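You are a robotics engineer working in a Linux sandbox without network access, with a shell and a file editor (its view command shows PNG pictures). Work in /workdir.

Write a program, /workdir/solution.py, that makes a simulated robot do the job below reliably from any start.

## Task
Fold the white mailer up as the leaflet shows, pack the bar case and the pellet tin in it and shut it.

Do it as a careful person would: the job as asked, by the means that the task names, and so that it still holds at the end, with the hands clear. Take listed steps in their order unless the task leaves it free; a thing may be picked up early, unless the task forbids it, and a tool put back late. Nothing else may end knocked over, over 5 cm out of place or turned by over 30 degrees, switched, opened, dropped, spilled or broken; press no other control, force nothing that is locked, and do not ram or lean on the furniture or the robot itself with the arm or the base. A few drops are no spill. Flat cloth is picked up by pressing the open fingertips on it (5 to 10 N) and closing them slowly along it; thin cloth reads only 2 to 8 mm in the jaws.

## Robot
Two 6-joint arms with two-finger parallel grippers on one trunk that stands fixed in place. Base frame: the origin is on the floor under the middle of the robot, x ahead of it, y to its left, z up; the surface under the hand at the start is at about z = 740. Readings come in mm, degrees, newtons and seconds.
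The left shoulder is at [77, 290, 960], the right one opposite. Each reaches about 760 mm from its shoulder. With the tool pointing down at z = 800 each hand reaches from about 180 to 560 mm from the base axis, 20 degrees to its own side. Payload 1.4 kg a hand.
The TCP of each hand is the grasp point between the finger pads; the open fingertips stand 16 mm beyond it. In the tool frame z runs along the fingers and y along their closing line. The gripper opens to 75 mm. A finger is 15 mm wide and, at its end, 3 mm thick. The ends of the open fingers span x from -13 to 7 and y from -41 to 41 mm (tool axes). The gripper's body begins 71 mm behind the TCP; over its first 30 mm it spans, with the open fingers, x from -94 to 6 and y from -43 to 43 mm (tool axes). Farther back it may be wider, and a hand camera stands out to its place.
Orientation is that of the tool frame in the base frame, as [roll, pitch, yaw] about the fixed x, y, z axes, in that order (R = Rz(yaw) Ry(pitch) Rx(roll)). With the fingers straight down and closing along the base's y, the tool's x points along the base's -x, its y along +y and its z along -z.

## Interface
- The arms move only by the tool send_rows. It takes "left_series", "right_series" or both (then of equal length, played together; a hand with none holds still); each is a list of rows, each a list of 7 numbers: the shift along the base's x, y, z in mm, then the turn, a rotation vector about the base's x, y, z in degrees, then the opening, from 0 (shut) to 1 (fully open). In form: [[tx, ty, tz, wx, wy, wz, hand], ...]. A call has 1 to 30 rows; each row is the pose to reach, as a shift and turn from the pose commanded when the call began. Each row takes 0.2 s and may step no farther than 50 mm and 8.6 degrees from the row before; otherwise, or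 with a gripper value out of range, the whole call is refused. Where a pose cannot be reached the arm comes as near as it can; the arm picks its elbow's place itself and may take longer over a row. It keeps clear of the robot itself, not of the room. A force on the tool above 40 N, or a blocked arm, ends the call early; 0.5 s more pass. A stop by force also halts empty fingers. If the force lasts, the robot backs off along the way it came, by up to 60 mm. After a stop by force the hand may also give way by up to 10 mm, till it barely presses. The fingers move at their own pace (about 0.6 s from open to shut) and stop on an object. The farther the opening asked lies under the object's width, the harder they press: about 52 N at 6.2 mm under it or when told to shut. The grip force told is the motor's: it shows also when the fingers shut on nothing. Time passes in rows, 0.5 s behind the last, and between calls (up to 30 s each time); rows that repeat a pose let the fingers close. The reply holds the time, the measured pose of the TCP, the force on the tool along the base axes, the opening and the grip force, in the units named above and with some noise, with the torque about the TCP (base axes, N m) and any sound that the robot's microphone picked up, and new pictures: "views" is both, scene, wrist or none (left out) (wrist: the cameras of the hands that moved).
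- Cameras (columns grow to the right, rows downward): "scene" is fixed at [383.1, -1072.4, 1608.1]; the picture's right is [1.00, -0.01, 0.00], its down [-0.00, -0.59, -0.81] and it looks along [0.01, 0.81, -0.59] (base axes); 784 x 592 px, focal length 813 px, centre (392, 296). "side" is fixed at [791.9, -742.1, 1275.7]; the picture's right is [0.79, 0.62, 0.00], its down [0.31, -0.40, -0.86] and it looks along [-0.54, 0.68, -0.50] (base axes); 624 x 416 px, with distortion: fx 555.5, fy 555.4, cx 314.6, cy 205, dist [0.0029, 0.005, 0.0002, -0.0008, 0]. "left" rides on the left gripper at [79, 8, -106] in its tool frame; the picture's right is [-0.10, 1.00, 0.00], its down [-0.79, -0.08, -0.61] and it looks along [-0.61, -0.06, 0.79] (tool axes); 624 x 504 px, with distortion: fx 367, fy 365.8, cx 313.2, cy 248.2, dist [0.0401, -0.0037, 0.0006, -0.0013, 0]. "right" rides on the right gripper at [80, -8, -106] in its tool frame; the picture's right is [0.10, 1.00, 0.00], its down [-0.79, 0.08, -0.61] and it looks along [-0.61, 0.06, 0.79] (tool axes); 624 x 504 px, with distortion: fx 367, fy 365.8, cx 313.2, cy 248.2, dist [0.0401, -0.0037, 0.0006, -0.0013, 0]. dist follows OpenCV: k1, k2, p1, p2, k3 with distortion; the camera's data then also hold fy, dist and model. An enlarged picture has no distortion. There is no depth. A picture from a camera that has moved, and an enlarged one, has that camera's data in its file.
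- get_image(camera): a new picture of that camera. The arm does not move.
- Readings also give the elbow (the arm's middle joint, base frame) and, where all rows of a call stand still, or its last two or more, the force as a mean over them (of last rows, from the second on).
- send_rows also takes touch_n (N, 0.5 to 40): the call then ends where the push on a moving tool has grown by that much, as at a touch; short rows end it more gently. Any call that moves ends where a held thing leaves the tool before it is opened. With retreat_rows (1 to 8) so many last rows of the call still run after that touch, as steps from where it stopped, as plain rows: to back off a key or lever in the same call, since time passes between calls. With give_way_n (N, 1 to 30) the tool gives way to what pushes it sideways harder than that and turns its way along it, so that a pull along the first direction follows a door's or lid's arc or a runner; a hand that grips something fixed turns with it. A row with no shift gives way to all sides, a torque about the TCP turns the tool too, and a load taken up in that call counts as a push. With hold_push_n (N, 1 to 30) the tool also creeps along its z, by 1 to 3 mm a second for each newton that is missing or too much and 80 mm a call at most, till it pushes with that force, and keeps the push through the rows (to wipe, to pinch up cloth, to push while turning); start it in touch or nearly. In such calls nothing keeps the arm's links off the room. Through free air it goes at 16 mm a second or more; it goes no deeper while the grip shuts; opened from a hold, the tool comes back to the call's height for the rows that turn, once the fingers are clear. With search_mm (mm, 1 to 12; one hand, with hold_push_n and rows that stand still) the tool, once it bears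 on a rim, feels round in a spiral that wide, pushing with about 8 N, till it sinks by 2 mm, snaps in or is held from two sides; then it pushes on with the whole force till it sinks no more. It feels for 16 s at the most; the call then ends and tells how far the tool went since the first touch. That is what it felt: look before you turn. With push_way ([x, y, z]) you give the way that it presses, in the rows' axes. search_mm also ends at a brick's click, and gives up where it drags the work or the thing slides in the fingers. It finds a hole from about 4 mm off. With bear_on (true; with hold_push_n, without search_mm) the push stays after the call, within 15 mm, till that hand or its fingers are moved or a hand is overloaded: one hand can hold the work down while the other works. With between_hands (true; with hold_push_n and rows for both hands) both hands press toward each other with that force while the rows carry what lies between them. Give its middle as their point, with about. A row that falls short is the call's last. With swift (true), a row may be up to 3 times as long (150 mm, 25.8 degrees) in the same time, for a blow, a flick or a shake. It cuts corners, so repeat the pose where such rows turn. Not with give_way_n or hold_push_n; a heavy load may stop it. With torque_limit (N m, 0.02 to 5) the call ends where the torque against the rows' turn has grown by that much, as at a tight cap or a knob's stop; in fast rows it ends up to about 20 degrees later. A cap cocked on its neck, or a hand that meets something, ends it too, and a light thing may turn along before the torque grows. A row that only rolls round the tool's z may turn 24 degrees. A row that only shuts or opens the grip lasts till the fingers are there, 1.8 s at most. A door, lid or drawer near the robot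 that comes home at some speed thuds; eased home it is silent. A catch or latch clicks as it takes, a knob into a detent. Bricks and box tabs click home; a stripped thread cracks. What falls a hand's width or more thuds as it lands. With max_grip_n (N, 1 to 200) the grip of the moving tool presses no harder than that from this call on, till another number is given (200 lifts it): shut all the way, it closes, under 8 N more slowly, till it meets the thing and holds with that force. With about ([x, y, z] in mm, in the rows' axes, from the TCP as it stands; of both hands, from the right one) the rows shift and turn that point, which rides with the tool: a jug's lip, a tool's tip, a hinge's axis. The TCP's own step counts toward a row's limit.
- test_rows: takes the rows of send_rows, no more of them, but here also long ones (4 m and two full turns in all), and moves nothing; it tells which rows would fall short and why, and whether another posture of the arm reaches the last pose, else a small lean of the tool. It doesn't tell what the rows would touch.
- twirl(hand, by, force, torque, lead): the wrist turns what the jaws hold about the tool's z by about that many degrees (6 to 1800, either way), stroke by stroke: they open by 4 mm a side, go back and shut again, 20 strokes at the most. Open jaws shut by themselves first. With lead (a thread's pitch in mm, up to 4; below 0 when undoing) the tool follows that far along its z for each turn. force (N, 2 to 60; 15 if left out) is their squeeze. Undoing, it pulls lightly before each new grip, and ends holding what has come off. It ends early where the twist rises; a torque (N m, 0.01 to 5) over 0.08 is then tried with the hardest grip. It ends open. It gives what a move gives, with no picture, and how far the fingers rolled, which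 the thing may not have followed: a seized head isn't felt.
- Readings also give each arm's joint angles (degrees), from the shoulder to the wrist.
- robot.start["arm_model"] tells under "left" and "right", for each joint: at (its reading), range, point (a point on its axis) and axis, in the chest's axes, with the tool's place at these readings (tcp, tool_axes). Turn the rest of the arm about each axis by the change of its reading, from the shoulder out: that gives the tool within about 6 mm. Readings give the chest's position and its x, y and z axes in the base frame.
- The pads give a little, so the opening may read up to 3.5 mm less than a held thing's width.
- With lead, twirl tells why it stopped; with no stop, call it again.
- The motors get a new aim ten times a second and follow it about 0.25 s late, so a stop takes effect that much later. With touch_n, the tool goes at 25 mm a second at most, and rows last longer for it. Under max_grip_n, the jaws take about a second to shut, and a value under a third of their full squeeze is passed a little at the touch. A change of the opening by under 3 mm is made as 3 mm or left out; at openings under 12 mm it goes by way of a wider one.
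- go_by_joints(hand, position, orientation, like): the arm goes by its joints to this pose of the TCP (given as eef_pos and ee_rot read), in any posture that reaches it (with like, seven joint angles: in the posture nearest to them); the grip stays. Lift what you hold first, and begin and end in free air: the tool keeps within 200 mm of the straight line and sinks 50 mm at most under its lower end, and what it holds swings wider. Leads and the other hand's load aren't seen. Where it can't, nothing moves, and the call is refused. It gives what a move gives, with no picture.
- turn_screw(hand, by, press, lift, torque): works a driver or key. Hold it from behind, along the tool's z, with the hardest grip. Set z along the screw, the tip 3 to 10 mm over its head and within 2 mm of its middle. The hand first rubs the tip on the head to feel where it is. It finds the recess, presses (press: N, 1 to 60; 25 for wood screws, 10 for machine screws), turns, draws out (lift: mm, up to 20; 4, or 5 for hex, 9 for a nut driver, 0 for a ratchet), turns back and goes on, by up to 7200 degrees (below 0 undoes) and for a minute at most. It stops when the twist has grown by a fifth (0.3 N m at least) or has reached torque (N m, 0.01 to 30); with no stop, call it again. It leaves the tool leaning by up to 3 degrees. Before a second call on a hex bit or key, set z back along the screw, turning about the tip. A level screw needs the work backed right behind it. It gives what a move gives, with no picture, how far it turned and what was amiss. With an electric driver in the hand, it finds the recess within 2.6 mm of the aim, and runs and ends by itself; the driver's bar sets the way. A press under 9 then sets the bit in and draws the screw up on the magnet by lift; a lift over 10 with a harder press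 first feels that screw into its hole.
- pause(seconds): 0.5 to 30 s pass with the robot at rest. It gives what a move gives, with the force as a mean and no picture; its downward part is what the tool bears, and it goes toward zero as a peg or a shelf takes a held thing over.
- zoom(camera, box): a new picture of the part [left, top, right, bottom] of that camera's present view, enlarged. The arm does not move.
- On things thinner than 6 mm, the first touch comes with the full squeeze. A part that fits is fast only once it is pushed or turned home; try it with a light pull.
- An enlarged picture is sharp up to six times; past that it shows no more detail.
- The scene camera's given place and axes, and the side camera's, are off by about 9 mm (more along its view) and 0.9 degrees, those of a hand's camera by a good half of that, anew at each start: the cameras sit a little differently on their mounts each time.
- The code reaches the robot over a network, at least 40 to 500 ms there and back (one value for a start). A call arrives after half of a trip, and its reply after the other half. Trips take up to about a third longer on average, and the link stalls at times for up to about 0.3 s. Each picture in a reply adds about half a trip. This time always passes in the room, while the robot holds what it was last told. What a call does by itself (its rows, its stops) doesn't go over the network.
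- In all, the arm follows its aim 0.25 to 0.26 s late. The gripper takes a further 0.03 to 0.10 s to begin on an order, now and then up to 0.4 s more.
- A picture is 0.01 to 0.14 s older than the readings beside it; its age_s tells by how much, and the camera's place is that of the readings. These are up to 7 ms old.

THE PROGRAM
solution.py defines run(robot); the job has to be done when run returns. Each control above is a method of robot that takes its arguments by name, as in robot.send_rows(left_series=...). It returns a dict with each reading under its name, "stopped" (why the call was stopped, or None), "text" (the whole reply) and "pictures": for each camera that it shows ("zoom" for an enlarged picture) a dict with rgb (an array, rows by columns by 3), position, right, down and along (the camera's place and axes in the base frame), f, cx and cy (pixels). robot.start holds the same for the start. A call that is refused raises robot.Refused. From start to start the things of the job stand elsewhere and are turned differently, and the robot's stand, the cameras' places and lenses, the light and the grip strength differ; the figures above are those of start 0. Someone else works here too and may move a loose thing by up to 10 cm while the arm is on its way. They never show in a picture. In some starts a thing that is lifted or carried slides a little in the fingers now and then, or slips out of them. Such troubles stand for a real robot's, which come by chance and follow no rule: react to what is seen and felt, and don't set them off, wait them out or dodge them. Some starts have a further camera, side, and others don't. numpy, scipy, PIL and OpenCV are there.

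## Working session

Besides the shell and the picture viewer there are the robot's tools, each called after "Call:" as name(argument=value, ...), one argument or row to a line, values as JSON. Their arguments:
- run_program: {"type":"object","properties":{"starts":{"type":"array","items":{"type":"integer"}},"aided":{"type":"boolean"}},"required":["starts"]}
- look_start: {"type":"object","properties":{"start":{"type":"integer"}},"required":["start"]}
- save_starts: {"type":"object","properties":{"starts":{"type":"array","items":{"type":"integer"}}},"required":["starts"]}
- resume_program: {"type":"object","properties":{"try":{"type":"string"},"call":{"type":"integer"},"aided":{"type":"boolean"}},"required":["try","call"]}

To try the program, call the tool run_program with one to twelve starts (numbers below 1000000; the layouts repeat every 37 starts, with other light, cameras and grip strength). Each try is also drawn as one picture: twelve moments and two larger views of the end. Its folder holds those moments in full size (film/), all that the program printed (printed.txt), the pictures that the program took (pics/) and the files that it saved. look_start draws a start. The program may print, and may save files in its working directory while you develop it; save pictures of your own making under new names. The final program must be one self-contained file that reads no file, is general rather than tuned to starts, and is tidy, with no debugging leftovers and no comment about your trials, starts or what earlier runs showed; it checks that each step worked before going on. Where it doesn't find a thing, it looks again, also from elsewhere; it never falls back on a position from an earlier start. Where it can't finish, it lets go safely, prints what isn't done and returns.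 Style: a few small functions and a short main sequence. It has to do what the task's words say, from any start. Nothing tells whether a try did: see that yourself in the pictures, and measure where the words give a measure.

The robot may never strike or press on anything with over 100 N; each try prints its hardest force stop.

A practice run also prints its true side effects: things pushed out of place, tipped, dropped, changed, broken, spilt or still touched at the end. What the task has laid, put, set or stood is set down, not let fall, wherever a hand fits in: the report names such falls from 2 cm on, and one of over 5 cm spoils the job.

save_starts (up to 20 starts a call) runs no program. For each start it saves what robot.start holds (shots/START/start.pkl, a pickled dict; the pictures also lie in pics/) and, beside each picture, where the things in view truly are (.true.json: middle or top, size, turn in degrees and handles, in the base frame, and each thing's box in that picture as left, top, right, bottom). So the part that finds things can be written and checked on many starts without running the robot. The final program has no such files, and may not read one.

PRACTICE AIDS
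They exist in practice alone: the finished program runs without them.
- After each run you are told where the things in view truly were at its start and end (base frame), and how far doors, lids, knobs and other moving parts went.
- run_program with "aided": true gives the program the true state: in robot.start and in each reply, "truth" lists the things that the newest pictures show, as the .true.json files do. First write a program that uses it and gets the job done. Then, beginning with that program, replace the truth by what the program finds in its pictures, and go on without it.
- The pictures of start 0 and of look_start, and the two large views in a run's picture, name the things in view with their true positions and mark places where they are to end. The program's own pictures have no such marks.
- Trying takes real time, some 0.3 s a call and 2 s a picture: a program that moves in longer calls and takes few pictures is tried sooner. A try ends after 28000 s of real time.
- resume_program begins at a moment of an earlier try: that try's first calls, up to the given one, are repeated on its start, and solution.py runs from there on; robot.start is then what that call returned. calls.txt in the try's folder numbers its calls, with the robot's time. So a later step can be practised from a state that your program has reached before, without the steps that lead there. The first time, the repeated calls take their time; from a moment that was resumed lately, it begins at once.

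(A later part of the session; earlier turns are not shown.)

Call:
run_program(
  starts=[25,8,0,3,14,32],
  aided=true,
)

```text
start 25: the program ran to its end; ended at 753 s after 308 calls; force stops 0; side effects: none; picture: runs/030_start25/film.png
truly, at the start (base frame, mm): white mailer middle [407.0, -8.0, 741.0], turned -83.0 degrees; bar case middle [676.0, 225.0, 748.0], turned 100.0 degrees; white mailer inside top [411.0, -7.0, 743.0], turned -83.0 degrees; pellet tin middle [322.0, -237.0, 748.0], turned -14.0 degrees; white mailer right front ear middle [339.0, -135.0, 741.0], turned to -0.0 degrees (shut 90.0, open 0.0); white mailer front wall middle [324.0, -18.0, 741.0], turned to 0.0 degrees (shut 90.0, open 0.0); white mailer right outer wall middle [423.0, -136.0, 741.0], turned to -0.0 degrees (shut 90.0, open 0.0); white mailer right wall top middle [427.0, -169.0, 741.0], turned to 0.0 degrees (shut 90.0, open 0.0); white mailer right inner wall middle [431.0, -202.0, 741.0], turned to 0.0 degrees (shut 90.0, open 0.0); white mailer right back ear middle [504.0, -116.0, 741.0], turned to 0.0 degrees (shut 90.0, open 0.0); white mailer back wall middle [492.0, 2.0, 741.0], turned to -0.0 degrees (shut 90.0, open 0.0); white mailer left front ear middle [311.0, 100.0, 741.0], turned to -0.0 degrees (shut 90.0, open 0.0); white mailer left outer wall middle [392.0, 120.0, 741.0], turned to -0.0 degrees (shut 90.0, open 0.0); white mailer right lid wing middle [587.0, -96.0, 741.0], turned to 0.0 degrees (shut 90.0, open 0.0); white mailer left wall top middle [388.0, 154.0, 741.0], turned to 0.0 degrees (shut 90.0, open 0.0); white mailer left back ear middle [476.0, 120.0, 741.0], turned to 0.0 degrees (shut 90.0, open 0.0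)
truly, at the end (base frame, mm): white mailer middle [420.0, 6.0, 741.0], turned -79.0 degrees; bar case middle [447.0, 12.0, 751.0], turned 101.0 degrees; white mailer inside top [424.0, 7.0, 743.0], turned -79.0 degrees; pellet tin middle [400.0, -1.0, 751.0], turned -16.0 degrees; white mailer left lid wing middle [401.0, 86.0, 815.0], turned to 101.8 degrees (shut 90.0, open 0.0); white mailer tuck flap middle [361.0, -6.0, 858.0], turned to 42.8 degrees (shut 90.0, open 0.0); white mailer left wall top middle [402.0, 99.0, 803.0], turned to 81.6 degrees (shut 90.0, open 0.0); white mailer right lid wing middle [433.0, -76.0, 815.0], turned to 101.5 degrees (shut 90.0, open 0.0); white mailer right wall top middle [439.0, -87.0, 803.0], turned to 80.8 degrees (shut 90.0, open 0.0); white mailer lid middle [430.0, 8.0, 832.0], turned to 53.9 degrees (shut 90.0, open 0.0); white mailer left outer wall middle [401.0, 102.0, 772.0], turned to 89.6 degrees (shut 90.0, open 0.0); white mailer left inner wall middle [402.0, 96.0, 774.0], turned to 97.6 degrees (shut 90.0, open 0.0); white mailer left back ear middle [431.0, 105.0, 770.0], turned to 89.5 degrees (shut 90.0, open 0.0); white mailer left front ear middle [373.0, 93.0, 770.0], turned to 89.5 degrees (shut 90.0, open 0.0); white mailer right front ear middle [410.0, -93.0, 770.0], turned to 89.5 degrees (shut 90.0, open 0.0); white mailer right outer wall middle [440.0, -91.0, 772.0], turned to 89.6 degrees (shut 90.0, open 0.0)
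truly, parts that move: white mailer right front ear turns from 90 (shut) to 0 (open) degrees: -0 at the start, -32.3 to 170 on the way, 89.5 at the end; white mailer front wall turns from 90 (shut) to 0 (open) degrees: 0 at the start, 0 to 148 on the way, 91 at the end; white mailer right outer wall turns from 90 (shut) to 0 (open) degrees: -0 at the start, -0.1 to 90.3 on the way, 89.6 at the end; white mailer right wall top turns from 90 (shut) to 0 (open) degrees: 0 at the start, 0 to 97.5 on the way, 80.8 at the end; white mailer right inner wall turns from 90 (shut) to 0 (open) degrees: 0 at the start, 0 to 111.3 on the way, 98.4 at the end; white mailer right back ear turns from 90 (shut) to 0 (open) degrees: 0 at the start, -27.9 to 167.2 on the way, 89.5 at the end; white mailer back wall turns from 90 (shut) to 0 (open) degrees: -0 at the start, -0.3 to 147 on the way, 91.2 at the end; white mailer left front ear turns from 90 (shut) to 0 (open) degrees: -0 at the start, -32.3 to 172 on the way, 89.5 at the end
FAILED do(rig,15) it was not possible to shut the lid

start 8: the program ran to its end; ended at 428 s after 196 calls; force stops 0; side effects: none; picture: runs/030_start8/film.png
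truly, at the start (base frame, mm): white mailer middle [457.0, -141.0, 741.0], turned -122.0 degrees; bar case middle [524.0, 249.0, 748.0], turned 125.0 degrees; white mailer inside top [461.0, -143.0, 743.0], turned -122.0 degrees; pellet tin middle [541.0, -434.0, 748.0], turned 19.0 degrees; white mailer right inner wall middle [354.0, -307.0, 741.0], turned to 0.0 degrees (shut 90.0, open 0.0); white mailer right wall top middle [372.0, -279.0, 741.0], turned to 0.0 degrees (shut 90.0, open 0.0); white mailer right outer wall middle [389.0, -250.0, 741.0], turned to -0.0 degrees (shut 90.0, open 0.0); white mailer right back ear middle [466.0, -285.0, 741.0], turned to 0.0 degrees (shut 90.0, open 0.0); white mailer right lid wing middle [542.0, -322.0, 741.0], turned to 0.0 degrees (shut 90.0, open 0.0)
truly, at the end (base frame, mm): white mailer middle [296.0, -25.0, 741.0], turned -92.0 degrees; bar case middle [366.0, 473.0, 748.0], turned 159.0 degrees; white mailer inside top [300.0, -25.0, 743.0], turned -92.0 degrees; pellet tin middle [359.0, -475.0, 748.0], turned 5.0 degrees; white mailer right lid wing middle [378.0, -136.0, 850.0], turned to -0.8 degrees (shut 90.0, open 0.0); white mailer tuck flap middle [414.0, -28.0, 921.0], turned to -1.1 degrees (shut 90.0, open 0.0); white mailer left lid wing middle [384.0, 82.0, 850.0], turned to 0.1 degrees (shut 90.0, open 0.0); white mailer right wall top middle [294.0, -120.0, 804.0], turned to 70.5 degrees (shut 90.0, open 0.0); white mailer lid middle [381.0, -27.0, 850.0], turned to -16.9 degrees (shut 90.0, open 0.0); white mailer left inner wall middle [300.0, 104.0, 822.0], turned to 17.7 degrees (shut 90.0, open 0.0); white mailer right back ear middle [328.0, -121.0, 774.0], turned to 89.5 degrees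 (shut 90.0, open 0.0); white mailer right inner wall middle [294.0, -116.0, 775.0], turned to 108.4 degrees (shut 90.0, open 0.0); white mailer right outer wall middle [294.0, -123.0, 772.0], turned to 89.9 degrees (shut 90.0, open 0.0); white mailer left wall top middle [300.0, 114.0, 791.0], turned to 42.7 degrees (shut 90.0, open 0.0); white mailer right front ear middle [264.0, -119.0, 770.0], turned to 89.5 degrees (shut 90.0, open 0.0); white mailer left back ear middle [333.0, 72.0, 774.0], turned to 83.1 degrees (shut 90.0, open 0.0)
truly, parts that move: white mailer right inner wall turns from 90 (shut) to 0 (open) degrees: 0 at the start, 0 to 111 on the way, 108.4 at the end; white mailer right wall top turns from 90 (shut) to 0 (open) degrees: 0 at the start, -0.1 to 82 on the way, 70.5 at the end; white mailer right outer wall turns from 90 (shut) to 0 (open) degrees: -0 at the start, -1.2 to 90.4 on the way, 89.9 at the end; white mailer right back ear turns from 90 (shut) to 0 (open) degrees: 0 at the start, -26.5 to 158.5 on the way, 89.5 at the end; white mailer right lid wing turns from 90 (shut) to 0 (open) degrees: 0 at the start, -0.8 to 2 on the way, -0.8 at the end; white mailer left front ear turns from 90 (shut) to 0 (open) degrees: -0 at the start, -36.5 to 171.9 on the way, 88.1 at the end; white mailer front wall turns from 90 (shut) to 0 (open) degrees: 0 at the start, 0 to 148.9 on the way, 90.5 at the end; white mailer left outer wall turns from 90 (shut) to 0 (open) degrees: -0 at the start, -0 to 90.5 on the way, 48.4 at the end
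Trying to fold the left side wall, the inner wall does not go down.
FAILED do(rig,9) the right arm fell short by 39 mm and 8 degrees

start 0: the program ran to its end; ended at 697 s after 310 calls; force stops 0; side effects: none; picture: runs/030_start0/film.png
truly, at the start (base frame, mm): white mailer middle [317.0, -29.0, 741.0], turned -44.0 degrees; bar case middle [300.0, 367.0, 748.0], turned -77.0 degrees; white mailer inside top [320.0, -26.0, 743.0], turned -44.0 degrees; pellet tin middle [401.0, -360.0, 748.0], turned -40.0 degrees; white mailer right front ear middle [345.0, -171.0, 741.0], turned to -0.0 degrees (shut 90.0, open 0.0); white mailer right wall top middle [434.0, -142.0, 741.0], turned to 0.0 degrees (shut 90.0, open 0.0); white mailer right outer wall middle [410.0, -118.0, 741.0], turned to -0.0 degrees (shut 90.0, open 0.0); white mailer right inner wall middle [458.0, -165.0, 741.0], turned to 0.0 degrees (shut 90.0, open 0.0); white mailer left back ear middle [290.0, 113.0, 741.0], turned to 0.0 degrees (shut 90.0, open 0.0); white mailer left lid wing middle [355.0, 168.0, 741.0], turned to 0.0 degrees (shut 90.0, open 0.0); white mailer front wall middle [259.0, -89.0, 741.0], turned to 0.0 degrees (shut 90.0, open 0.0); white mailer right back ear middle [460.0, -51.0, 741.0], turned to 0.0 degrees (shut 90.0, open 0.0); white mailer left outer wall middle [224.0, 61.0, 741.0], turned to -0.0 degrees (shut 90.0, open 0.0); white mailer left wall top middle [200.0, 84.0, 741.0], turned to 0.0 degrees (shut 90.0, open 0.0); white mailer back wall middle [376.0, 32.0, 741.0], turned to -0.0 degrees (shut 90.0, open 0.0); white mailer left inner wall middle [176.0, 107.0, 741.0], turned to 0.0 degrees (shut 90.0, open 0.0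)
truly, at the end (base frame, mm): white mailer middle [432.0, -2.0, 741.0], turned -78.0 degrees; bar case middle [457.0, 9.0, 751.0], turned -77.0 degrees; white mailer inside top [436.0, -1.0, 743.0], turned -78.0 degrees; pellet tin middle [411.0, -8.0, 751.0], turned -16.0 degrees; white mailer left lid wing middle [411.0, 78.0, 815.0], turned to 101.6 degrees (shut 90.0, open 0.0); white mailer tuck flap middle [373.0, -15.0, 859.0], turned to 42.2 degrees (shut 90.0, open 0.0); white mailer right lid wing middle [446.0, -83.0, 815.0], turned to 101.6 degrees (shut 90.0, open 0.0); white mailer left wall top middle [411.0, 91.0, 803.0], turned to 81.2 degrees (shut 90.0, open 0.0); white mailer right wall top middle [452.0, -95.0, 803.0], turned to 80.7 degrees (shut 90.0, open 0.0); white mailer lid middle [441.0, 0.0, 832.0], turned to 53.9 degrees (shut 90.0, open 0.0); white mailer left outer wall middle [411.0, 94.0, 772.0], turned to 89.6 degrees (shut 90.0, open 0.0); white mailer left inner wall middle [412.0, 87.0, 774.0], turned to 98.0 degrees (shut 90.0, open 0.0); white mailer right front ear middle [423.0, -101.0, 770.0], turned to 89.5 degrees (shut 90.0, open 0.0); white mailer left back ear middle [440.0, 97.0, 770.0], turned to 89.5 degrees (shut 90.0, open 0.0); white mailer right outer wall middle [453.0, -98.0, 772.0], turned to 89.6 degrees (shut 90.0, open 0.0); white mailer right inner wall middle [451.0, -91.0, 774.0], turned to 98.5 degrees (shut 90.0, open 0.0)
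truly, parts that move: white mailer right front ear turns from 90 (shut) to 0 (open) degrees: -0 at the start, -29.9 to 167.3 on the way, 89.5 at the end; white mailer right wall top turns from 90 (shut) to 0 (open) degrees: 0 at the start, 0 to 97.6 on the way, 80.7 at the end; white mailer right outer wall turns from 90 (shut) to 0 (open) degrees: -0 at the start, -0.2 to 90 on the way, 89.6 at the end; white mailer right inner wall turns from 90 (shut) to 0 (open) degrees: 0 at the start, 0 to 111.2 on the way, 98.5 at the end; white mailer left back ear turns from 90 (shut) to 0 (open) degrees: 0 at the start, -27.9 to 164.9 on the way, 89.5 at the end; white mailer left lid wing turns from 90 (shut) to 0 (open) degrees: 0 at the start, 0 to 172 on the way, 101.6 at the end; white mailer front wall turns from 90 (shut) to 0 (open) degrees: 0 at the start, 0 to 147.5 on the way, 91 at the end; white mailer right back ear turns from 90 (shut) to 0 (open) degrees: 0 at the start, -27.9 to 167 on the way, 89.5 at the end
FAILED do(rig,15) it was not possible to shut the lid

start 3: the program ran to its end; ended at 727 s after 310 calls; force stops 0; side effects: none; picture: runs/030_start3/film.png
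truly, at the start (base frame, mm): white mailer middle [483.0, -65.0, 741.0], turned 2.0 degrees; bar case middle [363.0, 310.0, 748.0], turned 138.0 degrees; white mailer inside top [483.0, -61.0, 743.0], turned 2.0 degrees; pellet tin middle [533.0, -338.0, 748.0], turned -179.0 degrees; white mailer left lid wing middle [370.0, 100.0, 741.0], turned to 0.0 degrees (shut 90.0, open 0.0); white mailer left back ear middle [363.0, 15.0, 741.0], turned to 0.0 degrees (shut 90.0, open 0.0); white mailer left wall top middle [321.0, -69.0, 741.0], turned to -0.0 degrees (shut 90.0, open 0.0); white mailer left inner wall middle [287.0, -70.0, 741.0], turned to -0.0 degrees (shut 90.0, open 0.0); white mailer left outer wall middle [354.0, -68.0, 741.0], turned to -0.0 degrees (shut 90.0, open 0.0); white mailer lid middle [479.0, 102.0, 741.0], turned to -0.0 degrees (shut 90.0, open 0.0); white mailer back wall middle [481.0, 20.0, 741.0], turned to -0.0 degrees (shut 90.0, open 0.0); white mailer tuck flap middle [477.0, 182.0, 741.0], turned to -0.0 degrees (shut 90.0, open 0.0); white mailer left front ear middle [367.0, -151.0, 741.0], turned to -0.0 degrees (shut 90.0, open 0.0); white mailer right lid wing middle [588.0, 106.0, 741.0], turned to 0.0 degrees (shut 90.0, open 0.0); white mailer front wall middle [486.0, -149.0, 741.0], turned to 0.0 degrees (shut 90.0, open 0.0); white mailer right back ear middle [600.0, 21.0, 741.0], turned to 0.0 degrees (shut 90.0, open 0.0)
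truly, at the end (base frame, mm): white mailer middle [405.0, 17.0, 741.0], turned -76.0 degrees; bar case middle [431.0, 25.0, 751.0], turned 104.0 degrees; pellet tin middle [385.0, 10.0, 751.0], turned -158.0 degrees; white mailer left lid wing middle [382.0, 96.0, 815.0], turned to 101.7 degrees (shut 90.0, open 0.0); white mailer tuck flap middle [347.0, 3.0, 859.0], turned to 42.2 degrees (shut 90.0, open 0.0); white mailer right lid wing middle [422.0, -64.0, 815.0], turned to 101.6 degrees (shut 90.0, open 0.0); white mailer left wall top middle [382.0, 110.0, 803.0], turned to 80.6 degrees (shut 90.0, open 0.0); white mailer right wall top middle [428.0, -75.0, 803.0], turned to 81.3 degrees (shut 90.0, open 0.0); white mailer lid middle [414.0, 20.0, 832.0], turned to 53.9 degrees (shut 90.0, open 0.0); white mailer left outer wall middle [381.0, 113.0, 772.0], turned to 89.6 degrees (shut 90.0, open 0.0); white mailer left inner wall middle [383.0, 106.0, 774.0], turned to 98.6 degrees (shut 90.0, open 0.0); white mailer right front ear middle [399.0, -82.0, 770.0], turned to 89.5 degrees (shut 90.0, open 0.0); white mailer right outer wall middle [429.0, -78.0, 772.0], turned to 89.6 degrees (shut 90.0, open 0.0); white mailer right inner wall middle [427.0, -71.0, 774.0], turned to 98.0 degrees (shut 90.0, open 0.0); white mailer left back ear middle [411.0, 117.0, 770.0], turned to 89.5 degrees (shut 90.0, open 0.0); white mailer left front ear middle [353.0, 102.0, 770.0], turned to 89.5 degrees (shut 90.0, open 0.0)
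truly, parts that move: white mailer left lid wing turns from 90 (shut) to 0 (open) degrees: 0 at the start, -0.6 to 172 on the way, 101.7 at the end; white mailer left back ear turns from 90 (shut) to 0 (open) degrees: 0 at the start, -28.8 to 160.1 on the way, 89.5 at the end; white mailer left wall top turns from 90 (shut) to 0 (open) degrees: -0 at the start, -0 to 98 on the way, 80.6 at the end; white mailer left inner wall turns from 90 (shut) to 0 (open) degrees: -0 at the start, -0 to 99.9 on the way, 98.6 at the end; white mailer left outer wall turns from 90 (shut) to 0 (open) degrees: -0 at the start, -0.1 to 90.2 on the way, 89.6 at the end; white mailer lid turns from 90 (shut) to 0 (open) degrees: -0 at the start, -53.9 to 87.1 on the way, 53.9 at the end; white mailer back wall turns from 90 (shut) to 0 (open) degrees: -0 at the start, -0.2 to 147.2 on the way, 91.2 at the end; white mailer tuck flap turns from 90 (shut) to 0 (open) degrees: -0 at the start, -1.5 to 103.6 on the way, 42.2 at the end
FAILED do(rig,15) the mailer was lost from sight

start 14: the program ran to its end; ended at 706 s after 313 calls; force stops 1, the hardest at 40 N; side effects: none; picture: runs/030_start14/film.png
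truly, at the start (base frame, mm): white mailer middle [428.0, 92.0, 741.0], turned -49.0 degrees; bar case middle [429.0, 391.0, 748.0], turned -119.0 degrees; white mailer inside top [431.0, 95.0, 743.0], turned -49.0 degrees; pellet tin middle [350.0, -211.0, 748.0], turned -96.0 degrees; white mailer front wall middle [364.0, 37.0, 741.0], turned to 0.0 degrees (shut 90.0, open 0.0); white mailer left inner wall middle [300.0, 241.0, 741.0], turned to 0.0 degrees (shut 90.0, open 0.0); white mailer left wall top middle [322.0, 216.0, 741.0], turned to 0.0 degrees (shut 90.0, open 0.0); white mailer left front ear middle [287.0, 128.0, 741.0], turned to -0.0 degrees (shut 90.0, open 0.0); white mailer left outer wall middle [344.0, 190.0, 741.0], turned to -0.0 degrees (shut 90.0, open 0.0); white mailer right front ear middle [442.0, -52.0, 741.0], turned to -0.0 degrees (shut 90.0, open 0.0); white mailer left back ear middle [413.0, 236.0, 741.0], turned to 0.0 degrees (shut 90.0, open 0.0); white mailer left lid wing middle [484.0, 284.0, 741.0], turned to 0.0 degrees (shut 90.0, open 0.0); white mailer right outer wall middle [512.0, -6.0, 741.0], turned to -0.0 degrees (shut 90.0, open 0.0); white mailer back wall middle [492.0, 147.0, 741.0], turned to -0.0 degrees (shut 90.0, open 0.0); white mailer right wall top middle [534.0, -31.0, 741.0], turned to 0.0 degrees (shut 90.0, open 0.0); white mailer right inner wall middle [556.0, -57.0, 741.0], turned to 0.0 degrees (shut 90.0, open 0.0)
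truly, at the end (base frame, mm): white mailer middle [403.0, 13.0, 741.0], turned -80.0 degrees; bar case middle [430.0, 11.0, 751.0], turned 100.0 degrees; white mailer inside top [407.0, 14.0, 743.0], turned -80.0 degrees; pellet tin middle [383.0, 6.0, 751.0], turned -104.0 degrees; white mailer left lid wing middle [385.0, 94.0, 815.0], turned to 101.7 degrees (shut 90.0, open 0.0); white mailer right lid wing middle [415.0, -69.0, 815.0], turned to 101.6 degrees (shut 90.0, open 0.0); white mailer tuck flap middle [344.0, 2.0, 859.0], turned to 41.7 degrees (shut 90.0, open 0.0); white mailer left wall top middle [386.0, 107.0, 803.0], turned to 81.2 degrees (shut 90.0, open 0.0); white mailer right wall top middle [421.0, -81.0, 803.0], turned to 79.7 degrees (shut 90.0, open 0.0); white mailer lid middle [413.0, 15.0, 832.0], turned to 54.0 degrees (shut 90.0, open 0.0); white mailer right front ear middle [391.0, -86.0, 770.0], turned to 89.5 degrees (shut 90.0, open 0.0); white mailer left outer wall middle [386.0, 110.0, 772.0], turned to 89.6 degrees (shut 90.0, open 0.0); white mailer left inner wall middle [387.0, 103.0, 774.0], turned to 98.1 degrees (shut 90.0, open 0.0); white mailer right outer wall middle [421.0, -84.0, 772.0], turned to 89.6 degrees (shut 90.0, open 0.0); white mailer right inner wall middle [420.0, -77.0, 774.0], turned to 99.5 degrees (shut 90.0, open 0.0); white mailer left back ear middle [415.0, 112.0, 770.0], turned to 89.5 degrees (shut 90.0, open 0.0)
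truly, parts that move: white mailer front wall turns from 90 (shut) to 0 (open) degrees: 0 at the start, 0 to 152.5 on the way, 91 at the end; white mailer left inner wall turns from 90 (shut) to 0 (open) degrees: 0 at the start, 0 to 111.3 on the way, 98.1 at the end; white mailer left wall top turns from 90 (shut) to 0 (open) degrees: 0 at the start, 0 to 98.1 on the way, 81.2 at the end; white mailer left front ear turns from 90 (shut) to 0 (open) degrees: -0 at the start, -50.1 to 172 on the way, 89.5 at the end; white mailer left outer wall turns from 90 (shut) to 0 (open) degrees: -0 at the start, -0.1 to 90 on the way, 89.6 at the end; white mailer right front ear turns from 90 (shut) to 0 (open) degrees: -0 at the start, -50.1 to 171.5 on the way, 89.5 at the end; white mailer left back ear turns from 90 (shut) to 0 (open) degrees: 0 at the start, -28.8 to 160.3 on the way, 89.5 at the end; white mailer left lid wing turns from 90 (shut) to 0 (open) degrees: 0 at the start, -0.3 to 172 on the way, 101.7 at the end
Trying to fold the left ears, a move was stopped: stopped in row 8 (left hand): the force on the tool passed its limit at 40 N (the readings are from after the stop); the commanded pose is now the measured one.
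FAILED do(rig,15) it was not possible to shut the lid

start 32: the program ran to its end; ended at 430 s after 176 calls; force stops 0; side effects: none; picture: runs/030_start32/film.png
truly, at the start (base frame, mm): white mailer middle [377.0, -52.0, 741.0], turned 52.0 degrees; bar case middle [637.0, 322.0, 748.0], turned -12.0 degrees; white mailer inside top [374.0, -50.0, 743.0], turned 52.0 degrees; pellet tin middle [435.0, -285.0, 748.0], turned -128.0 degrees; white mailer left outer wall middle [297.0, -153.0, 741.0], turned to -0.0 degrees (shut 90.0, open 0.0); white mailer left wall top middle [275.0, -180.0, 741.0], turned to 0.0 degrees (shut 90.0, open 0.0); white mailer left back ear middle [238.0, -94.0, 741.0], turned to 0.0 degrees (shut 90.0, open 0.0); white mailer left front ear middle [368.0, -197.0, 741.0], turned to -0.0 degrees (shut 90.0, open 0.0); white mailer left inner wall middle [255.0, -206.0, 741.0], turned to 0.0 degrees (shut 90.0, open 0.0); white mailer back wall middle [311.0, 0.0, 741.0], turned to -0.0 degrees (shut 90.0, open 0.0); white mailer front wall middle [443.0, -105.0, 741.0], turned to 0.0 degrees (shut 90.0, open 0.0); white mailer left lid wing middle [177.0, -34.0, 741.0], turned to 0.0 degrees (shut 90.0, open 0.0); white mailer lid middle [246.0, 52.0, 741.0], turned to -0.0 degrees (shut 90.0, open 0.0); white mailer right outer wall middle [457.0, 49.0, 741.0], turned to -0.0 degrees (shut 90.0, open 0.0); white mailer right back ear middle [386.0, 92.0, 741.0], turned to 0.0 degrees (shut 90.0, open 0.0); white mailer right front ear middle [516.0, -11.0, 741.0], turned to -0.0 degrees (shut 90.0, open 0.0)
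truly, at the end (base frame, mm): white mailer middle [344.0, 16.0, 741.0], turned -87.0 degrees; bar case middle [408.0, 460.0, 748.0], turned 11.0 degrees; white mailer inside top [348.0, 16.0, 743.0], turned -87.0 degrees; pellet tin middle [372.0, -491.0, 748.0], turned -162.0 degrees; white mailer left lid wing middle [416.0, 129.0, 852.0], turned to 0.0 degrees (shut 90.0, open 0.0); white mailer tuck flap middle [445.0, 21.0, 928.0], turned to -1.3 degrees (shut 90.0, open 0.0); white mailer right lid wing middle [426.0, -89.0, 853.0], turned to 1.4 degrees (shut 90.0, open 0.0); white mailer right inner wall middle [350.0, -114.0, 823.0], turned to 15.0 degrees (shut 90.0, open 0.0); white mailer lid middle [421.0, 20.0, 852.0], turned to -8.4 degrees (shut 90.0, open 0.0); white mailer left back ear middle [374.0, 114.0, 774.0], turned to 87.0 degrees (shut 90.0, open 0.0); white mailer left front ear middle [298.0, 113.0, 777.0], turned to 80.3 degrees (shut 90.0, open 0.0); white mailer right wall top middle [350.0, -122.0, 791.0], turned to 42.5 degrees (shut 90.0, open 0.0); white mailer left wall top middle [336.0, 179.0, 742.0], turned to -0.0 degrees (shut 90.0, open 0.0); white mailer left outer wall middle [337.0, 145.0, 742.0], turned to 0.0 degrees (shut 90.0, open 0.0); white mailer left inner wall middle [334.0, 212.0, 742.0], turned to 0.0 degrees (shut 90.0, open 0.0); white mailer right back ear middle [383.0, -80.0, 774.0], turned to 81.9 degrees (shut 90.0, open 0.0)
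truly, parts that move: white mailer left outer wall turns from 90 (shut) to 0 (open) degrees: -0 at the start, -0.1 to 0.5 on the way, 0 at the end; white mailer left wall top turns from 90 (shut) to 0 (open) degrees: 0 at the start, 0 to 0 on the way, -0 at the end; white mailer left back ear turns from 90 (shut) to 0 (open) degrees: 0 at the start, -22 to 171.5 on the way, 87 at the end; white mailer left front ear turns from 90 (shut) to 0 (open) degrees: -0 at the start, -27.9 to 166.6 on the way, 80.3 at the end; white mailer left inner wall turns from 90 (shut) to 0 (open) degrees: 0 at the start, 0 to 0 on the way, 0 at the end; white mailer back wall turns from 90 (shut) to 0 (open) degrees: -0 at the start, -0.3 to 144.3 on the way, 81.9 at the end; white mailer front wall turns from 90 (shut) to 0 (open) degrees: 0 at the start, 0 to 146.9 on the way, 70.9 at the end; white mailer left lid wing turns from 90 (shut) to 0 (open) degrees: 0 at the start, 0 to 0 on the way, 0 at the end
Trying to fold the right side wall, the inner wall does not go down.
FAILED do(rig,8) the left arm fell short by 48 mm and 8 degrees
```

```bash
cd /workdir/runs; cat 030_start25/status.txt | sed -n '/do(rig,5)/,$p' | cut -c1-260
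```

```text
== 106 do(rig,5)
ear: RFE170 FW78 | L -36,-2,5 e -1,-5,2 F 2,2,-17 | R 62,-49,17 e -0,-13,-3 F -1,-1,0
ear: RFE87 RBE167 BW70 | R 60,48,23 e -2,11,1 F 0,-1,0
seen: box 357,3,270 FW78 BW70 lid-22 RFE88 RBE87 LFE-16 LBE-14 | at362,1,-91 RBE86
== 118 do(rig,6)
ear: LFE172 FW76 | L -62,-52,22 e 1,-13,-1 F 0,-1,-0 | R 36,-0,5 e 1,-3,2 F 0,1,-16
ear: LBE162 LFE89 BW71 | L -61,48,27 e 1,6,3 F 0,1,-1
seen: box 357,2,270 FW76 BW71 lid-22 RFE89 RBE87 LFE91 LBE84 | LBE83
== 130 do(rig,7)
under: at357,9,-90 ROW2 RWT2 RIW2 FW86 | L -48,-64,29 e -8,-8,-4 F 1,1,-15 w2 | R 210,-12,2 e 7,3,-3 F -3,-1,0
righted: tilt2 ROW8 RWT1 RIW1 FW88 BW92 RLW4 lid-14 | R 100,65,107 e 0,-0,-2 F -1,-2,1
under: tilt0 ROW9 FW86 BW85 RLW2 | R 204,-14,10 e 1,1,-1 F -0,-0,1
up: ROW76 RWT8 RIW7 | R 104,-15,108 e -1,-0,2 F -1,-2,0
over: ROW89 RWT97 RIW34 RFE89 RBE90 BW86 | R 63,-7,50 e 2,-2,2 F -0,0,-3
pinched: at358,6,-90 ROW90 RWT69 RIW111 RLW1 | L -46,-64,28 e -6,-7,-4 F 1,1,-13 w2 | R 86,-4,25 e -8,1,1 F 1,-0,-4 w8
  ~ heard: click, click
dragged: RWT81 RIW100 | R 88,-9,16 e -5,-4,-7 F 2,-0,-20 w9
opened: RIW98 FW87 BW88 | R 90,-3,18 e -4,2,3 F -0,0,-1 w45
seen: box 354,8,270 FW87 BW89 lid-18 RFE89 RBE85 ROW87 RWT80 RIW86 LFE90 LBE84 | at358,6,-91 FW88 lid-16
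== 160 do(rig,8)
under: at352,4,-91 tilt2 LWT4 LIW3 LOW6 | L -204,-15,5 e -1,-0,0 F 2,-0,0 | R 43,-65,28 e 3,-8,-4 F -0,1,-12 w2
up: LWT7 LIW6 LOW80 LBE88 FW89 | L -103,-17,108 e 2,-2,2 F 0,-1,0
over: at353,4,-91 tilt0 LWT80 LIW54 LOW86 FW87 | L -66,-6,49 e -5,-1,1 F -0,-2,-4
pinched: at353,5,-91 LWT69 LIW111 LOW90 LBE90 FW86 | L -89,-6,22 e 4,-1,-1 F -0,0,-2 w8
  ~ heard: click, click
dragged: LWT82 LIW99 | L -91,-12,16 e 2,-7,-8 F -1,-1,-20 w9
opened: tilt2 LIW98 FW89 | L -93,-9,15 e 0,-4,-0 F -0,-0,-0 w45
astray ['FW', 'LFE'] 335 339: at351,5,-91 tilt0 BW89 lid-18 | R 138,19,253 e 2,-0,-2 F -1,1,0
seen: box 347,6,269 FW89 BW90 lid-20 RFE89 RBE84 ROW87 RWT79 RIW86 LFE90 LBE83 LOW86 LWT72 LIW85 | | R 136,25,253 e 2,-0,-2 F -1,1,0
== 183 do(rig,9)
bar case [379. 475. -44.] [379.  476.  -44.1]:
fetched: @b-1,11,87,0 | L -3,8,84 e -3,-1,-1 F 1,0,1 w42
laid: at354,5,-92 BW88 @b-2,8,9,0 | L -2,5,7 e -2,-4,0 F 1,1,-1 w54
before: BW89 @b-2,8,10,0 | L -1,-32,7 e -1,-2,-1 F -0,0,-1
shoved: at349,8,-89 FW86 @b2,31,11,0 | L -1,-23,9 e -1,-7,1 F 1,2,-0 w42
seen: box 344,10,271 FW89 BW90 lid-22 RFE89 RBE83 ROW87 RWT78 RIW86 LFE90 LBE84 LOW85 LWT71 LIW85 | at348,8,-89 FW89 lid-20 @b2,32,10,0
== 202 do(rig,10)
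pellet tin [ 379. -481.    0.] [ 380. -480.    0.]:
fetched: @p4,-18,87 | R -0,-18,85 e -0,-2,0 F -0,1,0 w51
in: at350,8,-89 @b2,31,10,0 @p4,-16,14 | R 0,-14,12 e 0,-0,2 F -1,0,-0 w51
laid: @b2,32,10,0 @p5,-16,10 | R 0,-13,9 e 0,1,2 F -0,0,-1 w66
astray ['BW', 'FW', 'LFE', 'lid'] 325 316:
seen: box 346,8,271 FW89 BW90 lid-22 RFE89 RBE84 ROW87 RWT77 RIW86 LFE90 LBE83 LOW85 LWT70 LIW84 |
== 219 do(rig,11)
gripped: lid-15 @b2,31,10,0 | L -46,-12,5 e -1,-3,2 F 2,2,-19 | R 34,88,186 e -1,1,-1 F -0,-0,0 w2
rolled: BW88 TF104 lid-41 | R 34,108,150 e -1,-1,5 F -1,2,-2 w2
let go: BW89 RLW-0 TF53 lid-26 @b2,32,10,0 | R 109,103,157 e -1,-2,0 F 0,-1,-0 w40
seen: box 346,9,271 FW89 BW90 lid-26 TF55 RFE89 RBE84 ROW87 RWT76 RIW85 LFE90 LBE83 LOW85 LWT68 LIW84 | lid-23
== 229 do(rig,12)
gripped: BW90 RLW1 @b2,31,10,0 | R 109,64,117 e -2,-1,0 F -0,-1,0 w2
rolled: RLW88 lid-13 | R 85,43,124 e -2,1,2 F -3,2,-2 w2
let go: RLW43 | R 148,20,163 e -2,-1,-1 F 1,-2,-0 w45
wing: RLW44 @b2,32,10,0 | R 109,51,125 e -3,-1,2 F -1,-2,0 w35
wing: at351,8,-89 RLW107 TF50 lid-23 @b2,31,10,0 @p5,-17,10 | R 80,45,129 e -4,3,1 F -2,-1,1 w54
wing: RLW144 | R 61,53,118 e 3,8,-3 F -2,-0,-1 w28
pinched: RLW172 lid-12 | R 54,57,117 e 3,-3,-0 F -1,1,-0 w11
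let go: RLW102 lid-18 | R 131,39,153 e -0,1,-2 F -1,-0,0
seen: box 347,10,271 FW90 BW90 lid-19 TF52 RFE89 RBE84 RLW101 ROW88 RWT75 RIW85 LFE90 LBE83 LOW85 LWT67 LIW84 |
== 246 do(rig,13)
gripped: LLW1 | L -111,64,116 e -0,-1,-0 F 0,-0,0 w2 | R 45,-15,3 e -0,-6,0 F -1,2,-18
rolled: LLW88 lid-12 | L -84,40,125 e 3,-2,4 F 1,3,-4 w2
let go: LLW44 BW89 lid-14 | L -151,19,162 e -0,-1,-1 F -0,-0,-0 w46
wing: LLW52 FW90 BW90 | L -110,42,123 e 2,-3,0 F -0,-0,-1 w35
wing: LLW101 lid-19 | L -80,34,125 e 4,-0,0 F 1,0,0 w55
wing: LLW143 | L -62,52,119 e -5,7,-2 F 2,1,-0 w28
pinched: LLW172 lid-11 | L -55,57,117 e -4,-3,-1 F 2,0,-0 w6
let go: LLW102 lid-17 | L -133,36,154 e -2,-1,-1 F -0,-2,0
seen: box 347,8,271 FW89 BW89 lid-16 TF51 RFE89 RBE84 RLW102 ROW89 RWT75 RIW85 LFE90 LBE83 LLW101 LOW85 LWT66 LIW84 |
== 263 do(rig,14)
down: BW91 TF75 lid46 @b2,30,10,0 | R 2,-54,120 e 2,-3,-2 F -1,3,-2
tuck 46 48 [  2. -55. 104.]: at354,8,-89 TF78 lid54 @b1,30,10,0 | R 3,16,96 e 3,-6,-2 F 0,1,-5 w69
tuck 49 51 [  4. -44.  86.]: at366,5,-88 TF82 lid65 @p4,-17,10 | R 5,18,90 e 5,0,-8 F 1,-0,-3 w60
tuck 52 46 [  6. -37.  80.]: at375,5,-87 TF74 lid70 @b2,29,10,-1 @p4,-18,10 | R 7,20,87 e 7,1,-6 F -0,2,-3 w56
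tuck 58 41 [  7. -41.  70.]: at376,4,-87 TF66 lid77 @b1,29,10,0 @p3,-18,10 | R 7,19,80 e 7,-1,-7 F 0,0,-2 w59
tuck 66 40 [  5. -43.  55.]: TF63 lid83 | R 6,18,73 e 6,-1,-8 F 1,-1,-1 w62
home: TF51 lid85 @p4,-18,10 | R 7,20,70 e 7,3,-8 F -1,-0,-5
home: TF41 | R 6,18,68 e 6,4,-2 F -0,1,-13
home: TF36 lid87 | R 8,14,63 e 8,0,-1 F -2,-0,-23
seen: box 368,5,273 FW92 BW91 lid54 TF43 RFE89 RBE84 RLW102 ROW89 RWT75 RIW85 LFE90 LBE83 LLW102 LOW87 LWT66 LIW84 | at372,5,-87 FW91 TF43 lid54 @b1,30,10,0
down: TF45 | R -0,-76,120 e -0,-0,-0 F 1,0,-1
tuck 46 48 [  5. -51.  98.]: at386,6,-84 TF54 lid65 @b0,29,10,0 @p4,-19,10 | R 5,19,90 e 5,-3,-8 F 0,0,-0 w69
tuck 49 45 [  6. -45.  83.]: at392,5,-83 lid73 @b1,29,10,1 @p5,-19,10 | R 7,21,83 e 7,-1,-11 F 1,-1,-1 w64
tuck 52 40 [  8. -37.  77.]: at399,5,-82 lid77 @b0,29,10,1 @p4,-19,10 | R 9,25,80 e 9,1,-9 F -0,-1,-0 w60
tuck 58 40 [  8. -39.  66.]: at400,5,-82 lid81 @b-0,28,10,1 @p4,-20,10 | R 9,22,76 e 9,0,-10 F 1,-0,-0 w60
tuck 66 40 [  8. -43.  56.]: at400,5,-81 lid84 @b0,28,10,0 | R 9,19,74 e 9,0,-8 F 1,-1,-1 w63
home: at396,5,-83 TF50 lid86 | R 9,16,69 e 9,-1,-9 F -1,1,-6
home: TF41 | R 7,14,67 e 7,-1,-3 F -2,-0,-15
home: TF37 | R 10,9,62 e 10,-5,-2 F -2,-1,-23
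astray ['BW', 'FW', 'LLW', 'LOW', 'RLW', 'ROW', 'lid'] 21 4: TF42 lid54
met 249/571:
seen: box 392,5,277 FW92 BW91 lid54 TF43 RFE89 RBE84 RLW103 ROW89 RWT75 RIW85 LFE90 LBE83 LLW102 LOW88 LWT66 LIW84 |
down: TF44 | R 1,-75,120 e 1,0,-0 F -1,2,-0
tuck 46 48 [  4. -55.  96.]: at406,6,-81 TF53 lid66 @b-1,27,10,0 @p3,-21,10 | R 5,16,88 e 5,-6,-10 F 0,1,-1 w69
tuck 49 47 [  6. -47.  81.]: at413,5,-79 lid75 @b-1,28,10,0 @p3,-20,10 | R 7,17,82 e 7,-3,-14 F 1,-1,-1 w62
tuck 52 42 [  7. -39.  74.]: at421,6,-79 lid79 @b-1,27,10,0 @p3,-21,10 | R 8,22,78 e 8,-1,-13 F 1,0,-1 w59
tuck 58 40 [  7. -39.  66.]: lid82 | R 7,21,76 e 7,-0,-10 F 0,-0,-2 w59
tuck 66 40 [  8. -44.  54.]: lid86 @b-1,28,10,0 | R 8,18,71 e 8,-1,-10 F 1,1,-1 w62
home: TF51 | R 8,19,69 e 8,2,-9 F 0,-2,-4
home: TF42 | R 7,18,67 e 7,3,-3 F -2,2,-12
home: TF37 | R 9,14,62 e 9,-0,-2 F -1,-1,-23
astray ['BW', 'FW', 'LLW', 'LOW', 'RLW', 'ROW', 'lid'] 18 32: at420,6,-79 TF43 lid54
met 249/543:
seen: box 416,6,281 FW92 BW91 lid54 TF43 RFE89 RBE84 RLW103 ROW89 RWT75 RIW85 LFE90 LBE84 LLW102 LOW89 LWT66 LIW83 |
```

```bash
cd /workdir/runs; for s in 8 32; do echo "--- $s"; cat 030_start$s/status.txt | sed -n '/do(rig,4)/,$p' | cut -c1-220; done
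```

```text
--- 8
== 94 do(rig,4)
gripped: at397,38,180 FW88 BW81 | R 1,-61,25 e 1,-1,-4 F -0,-0,-0 w3
carried: box 360,0,270 FW78 BW84 lid-17 RFE-20 RBE-14 LFE-17 LBE-13 | at345,-4,-91 tilt3 FW87 LOW1 | R -1,-57,28 e -1,2,-0 F -0,-1,0 w3
seen: box 359,-5,270 FW87 BW81 lid-18 RFE-18 RBE-14 LFE-17 LBE-13 | tilt0 ROW0 BW80
== 103 do(rig,5)
ear: at346,-4,-90 FW76 RFE172 | L -39,-2,3 e -4,-5,-0 F 2,2,-16 | R 61,-50,19 e -2,-14,-1 F -0,-1,0
ear: RBE158 RFE88 BW69 | R 61,48,24 e -2,10,2 F -2,0,-1
seen: box 360,-4,270 FW76 BW70 lid-18 RFE88 RBE81 LFE-18 LBE-14 | RBE81
== 115 do(rig,6)
ear: LFE172 FW75 | L -64,-52,22 e -1,-13,-2 F 1,-1,0 | R 37,1,5 e 2,-2,2 F -1,2,-16
ear: LFE88 BW70 LBE164 | L -61,52,26 e 2,9,1 F 1,2,-2
seen: box 360,-5,270 FW75 BW71 lid-18 RFE89 RBE81 LFE89 LBE84 | LBE83
== 127 do(rig,7)
under: at341,7,-89 tilt8 FW93 RWT2 RIW2 ROW2 LOW0 | L -52,-64,26 e -12,-8,-6 F 1,0,-11 w3 | R 207,-12,2 e 4,3,-3 F -2,-0,0
righted: at341,7,-88 RWT1 RIW1 ROW8 RLW2 BW89 lid-13 | R 99,60,109 e -1,-1,-2 F 0,-2,1
under: RWT2 RIW2 ROW10 RLW1 BW87 | R 202,-17,11 e -1,-2,1 F -1,-1,0
up: RBE86 RWT8 RIW7 ROW75 BW83 | R 103,-16,109 e -2,-1,3 F -2,-1,-0
over: RBE90 FW92 RWT68 RIW24 ROW90 RFE90 | R 63,-6,71 e 2,-1,22 F -4,5,-21
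over: tilt12 RBE88 RWT82 RIW13 ROW85 BW82 | L -51,-66,23 e -11,-7,-9 F -1,-1,-10 w2 | R 67,-11,71 e 6,-6,22 F -6,4,-25 w74
over: at340,8,-89 tilt14 RBE93 FW89 RWT80 RIW66 ROW90 | L -52,-70,22 e -12,-8,-10 F -2,-1,-7 w2 | R 60,-9,52 e -0,-4,3 F 1,1,-5 w73
pinched: at338,6,-89 tilt12 RBE90 FW88 RWT69 RIW111 RLW-0 | L -49,-71,22 e -9,-9,-9 F -2,-1,-7 w2 | R 81,-7,26 e -12,-2,2 F 2,2,-4 w9
dragged: tilt9 FW85 RWT72 RIW108 | L -50,-71,24 e -10,-9,-7 F -0,1,-13 w2 | R 86,-9,16 e -7,-4,-7 F 2,1,-22 w9
pinched: at337,4,-89 FW86 RWT70 RIW110 RLW-1 | R 83,-9,22 e -10,-4,-2 F 3,1,-0 w9
dragged: at337,4,-90 RWT71 RIW109 | R 87,-12,16 e -6,-7,-7 F 3,-0,-15 w9
pinched: at336,2,-90 | L -48,-73,23 e -8,-11,-8 F -2,-1,-6 w2 | R 85,-9,23 e -9,-4,-1 F 3,1,-0 w9
dragged: at335,2,-90 | R 91,-14,19 e -3,-9,-5 F 2,0,-24 w9
opened: at335,3,-90 RWT70 RIW108 | R 90,-6,17 e -3,-1,2 F -0,2,-2 w45
astray ['BW'] 286 282: at337,1,-89 tilt0 FW83 lid-16
seen: box 351,1,272 FW83 BW83 lid-17 RFE89 RBE80 ROW86 RWT82 RIW87 LFE90 LBE84 |
== 174 do(rig,8)
under: at336,-7,-90 tilt6 FW91 LOW5 LWT4 LIW4 | L -209,-16,2 e -6,-1,-3 F 2,-1,-0 | R 47,-62,28 e 7,-5,-4 F -1,1,-11 w3
up: LOW77 LWT8 LIW7 LBE87 | L -103,-20,108 e 2,-5,1 F 1,0,1
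over: LFE90 LOW90 LWT72 LIW40 LBE107 | L -61,-7,59 e 0,-2,10 F -1,3,-11
over: at335,-7,-90 tilt11 LWT74 LIW38 LBE114 | L -62,-13,58 e -1,-8,10 F 0,3,-12 | R 47,-64,25 e 7,-4,-7 F 0,-1,-8 w3
over: at330,-11,-90 tilt14 LOW89 LIW32 LBE128 | L -56,-12,61 e 5,-7,12 F 0,3,-12 w73 | R 51,-70,21 e 11,-8,-10 F 1,-1,-7 w3
trouble: LOW76 LWT68 LIW25 LBE87 | L -70,-15,73 e 3,-10,-2 F 0,0,-1 w70
--- 32
== 114 do(rig,4)
gripped: at353,-51,3 BW80 FW90 | L -1,-58,28 e -1,1,-1 F 0,-0,-0 w2
carried: box 360,0,-90 FW80 BW82 lid-13 RFE-14 RBE-8 LFE-14 LBE-6 | at364,-15,-93 tilt3 FW87 | L 1,-59,33 e 1,0,3 F 0,0,1 w2
astray ['BW'] 340 341: tilt0 BW79
seen: box 356,-2,-91 FW87 BW79 lid-14 RFE-13 RBE-10 LFE-14 LBE-10 |
== 123 do(rig,5)
ear: FW76 RFE167 | L -36,-4,5 e -1,-7,2 F -1,-0,-12 | R 60,-49,22 e -2,-13,2 F -1,-1,0
ear: RBE160 BW67 RFE85 | R 62,47,27 e -1,9,5 F -1,1,-0
seen: box 356,-2,-90 FW76 BW67 lid-15 RFE87 RBE83 LFE-13 LBE-10 | RBE82
== 135 do(rig,6)
ear: LFE167 | L -61,-51,27 e 2,-11,3 F 1,-0,1 | R 37,0,7 e 2,-3,4 F -1,1,-15
ear: LFE85 LBE172 | L -61,51,28 e 1,8,3 F 0,1,-0
seen: box 356,-4,-91 FW76 BW67 lid-15 RFE87 RBE83 LFE87 LBE89 | LBE87
== 147 do(rig,7)
under: at359,-5,-93 BW68 FW87 ROW2 RWT2 RIW2 | L -47,-68,31 e -7,-11,-1 F 2,0,-12 w2 | R 208,-12,4 e 5,3,-1 F -4,0,0
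righted: RLW3 lid-8 BW92 FW88 ROW7 RWT1 RIW1 | R 101,58,112 e 1,-1,1 F -0,-2,-1
under: RLW2 BW84 FW87 ROW8 | R 204,-14,12 e 1,1,1 F -1,-1,1
up: RBE87 BW82 ROW77 RWT8 RIW7 RFE88 | R 101,-12,113 e -4,3,7 F -0,0,-1
over: RBE104 BW84 ROW90 RWT76 RIW36 RFE90 | R 61,-7,61 e 0,-2,13 F -1,2,-11
over: RBE89 BW83 FW83 ROW86 RWT74 RIW32 RFE106 | L -47,-69,32 e -7,-10,0 F -1,-2,-11 w2 | R 65,-7,65 e 4,-2,16 F -2,3,-13 w74
over: FW78 ROW87 RWT70 RFE108 | L -46,-72,32 e -6,-10,0 F 1,0,-14 w2
trouble: ROW83 RWT66 RIW21 RFE87 | R 69,-6,75 e -4,-1,0 F 1,-0,-0 w70
```

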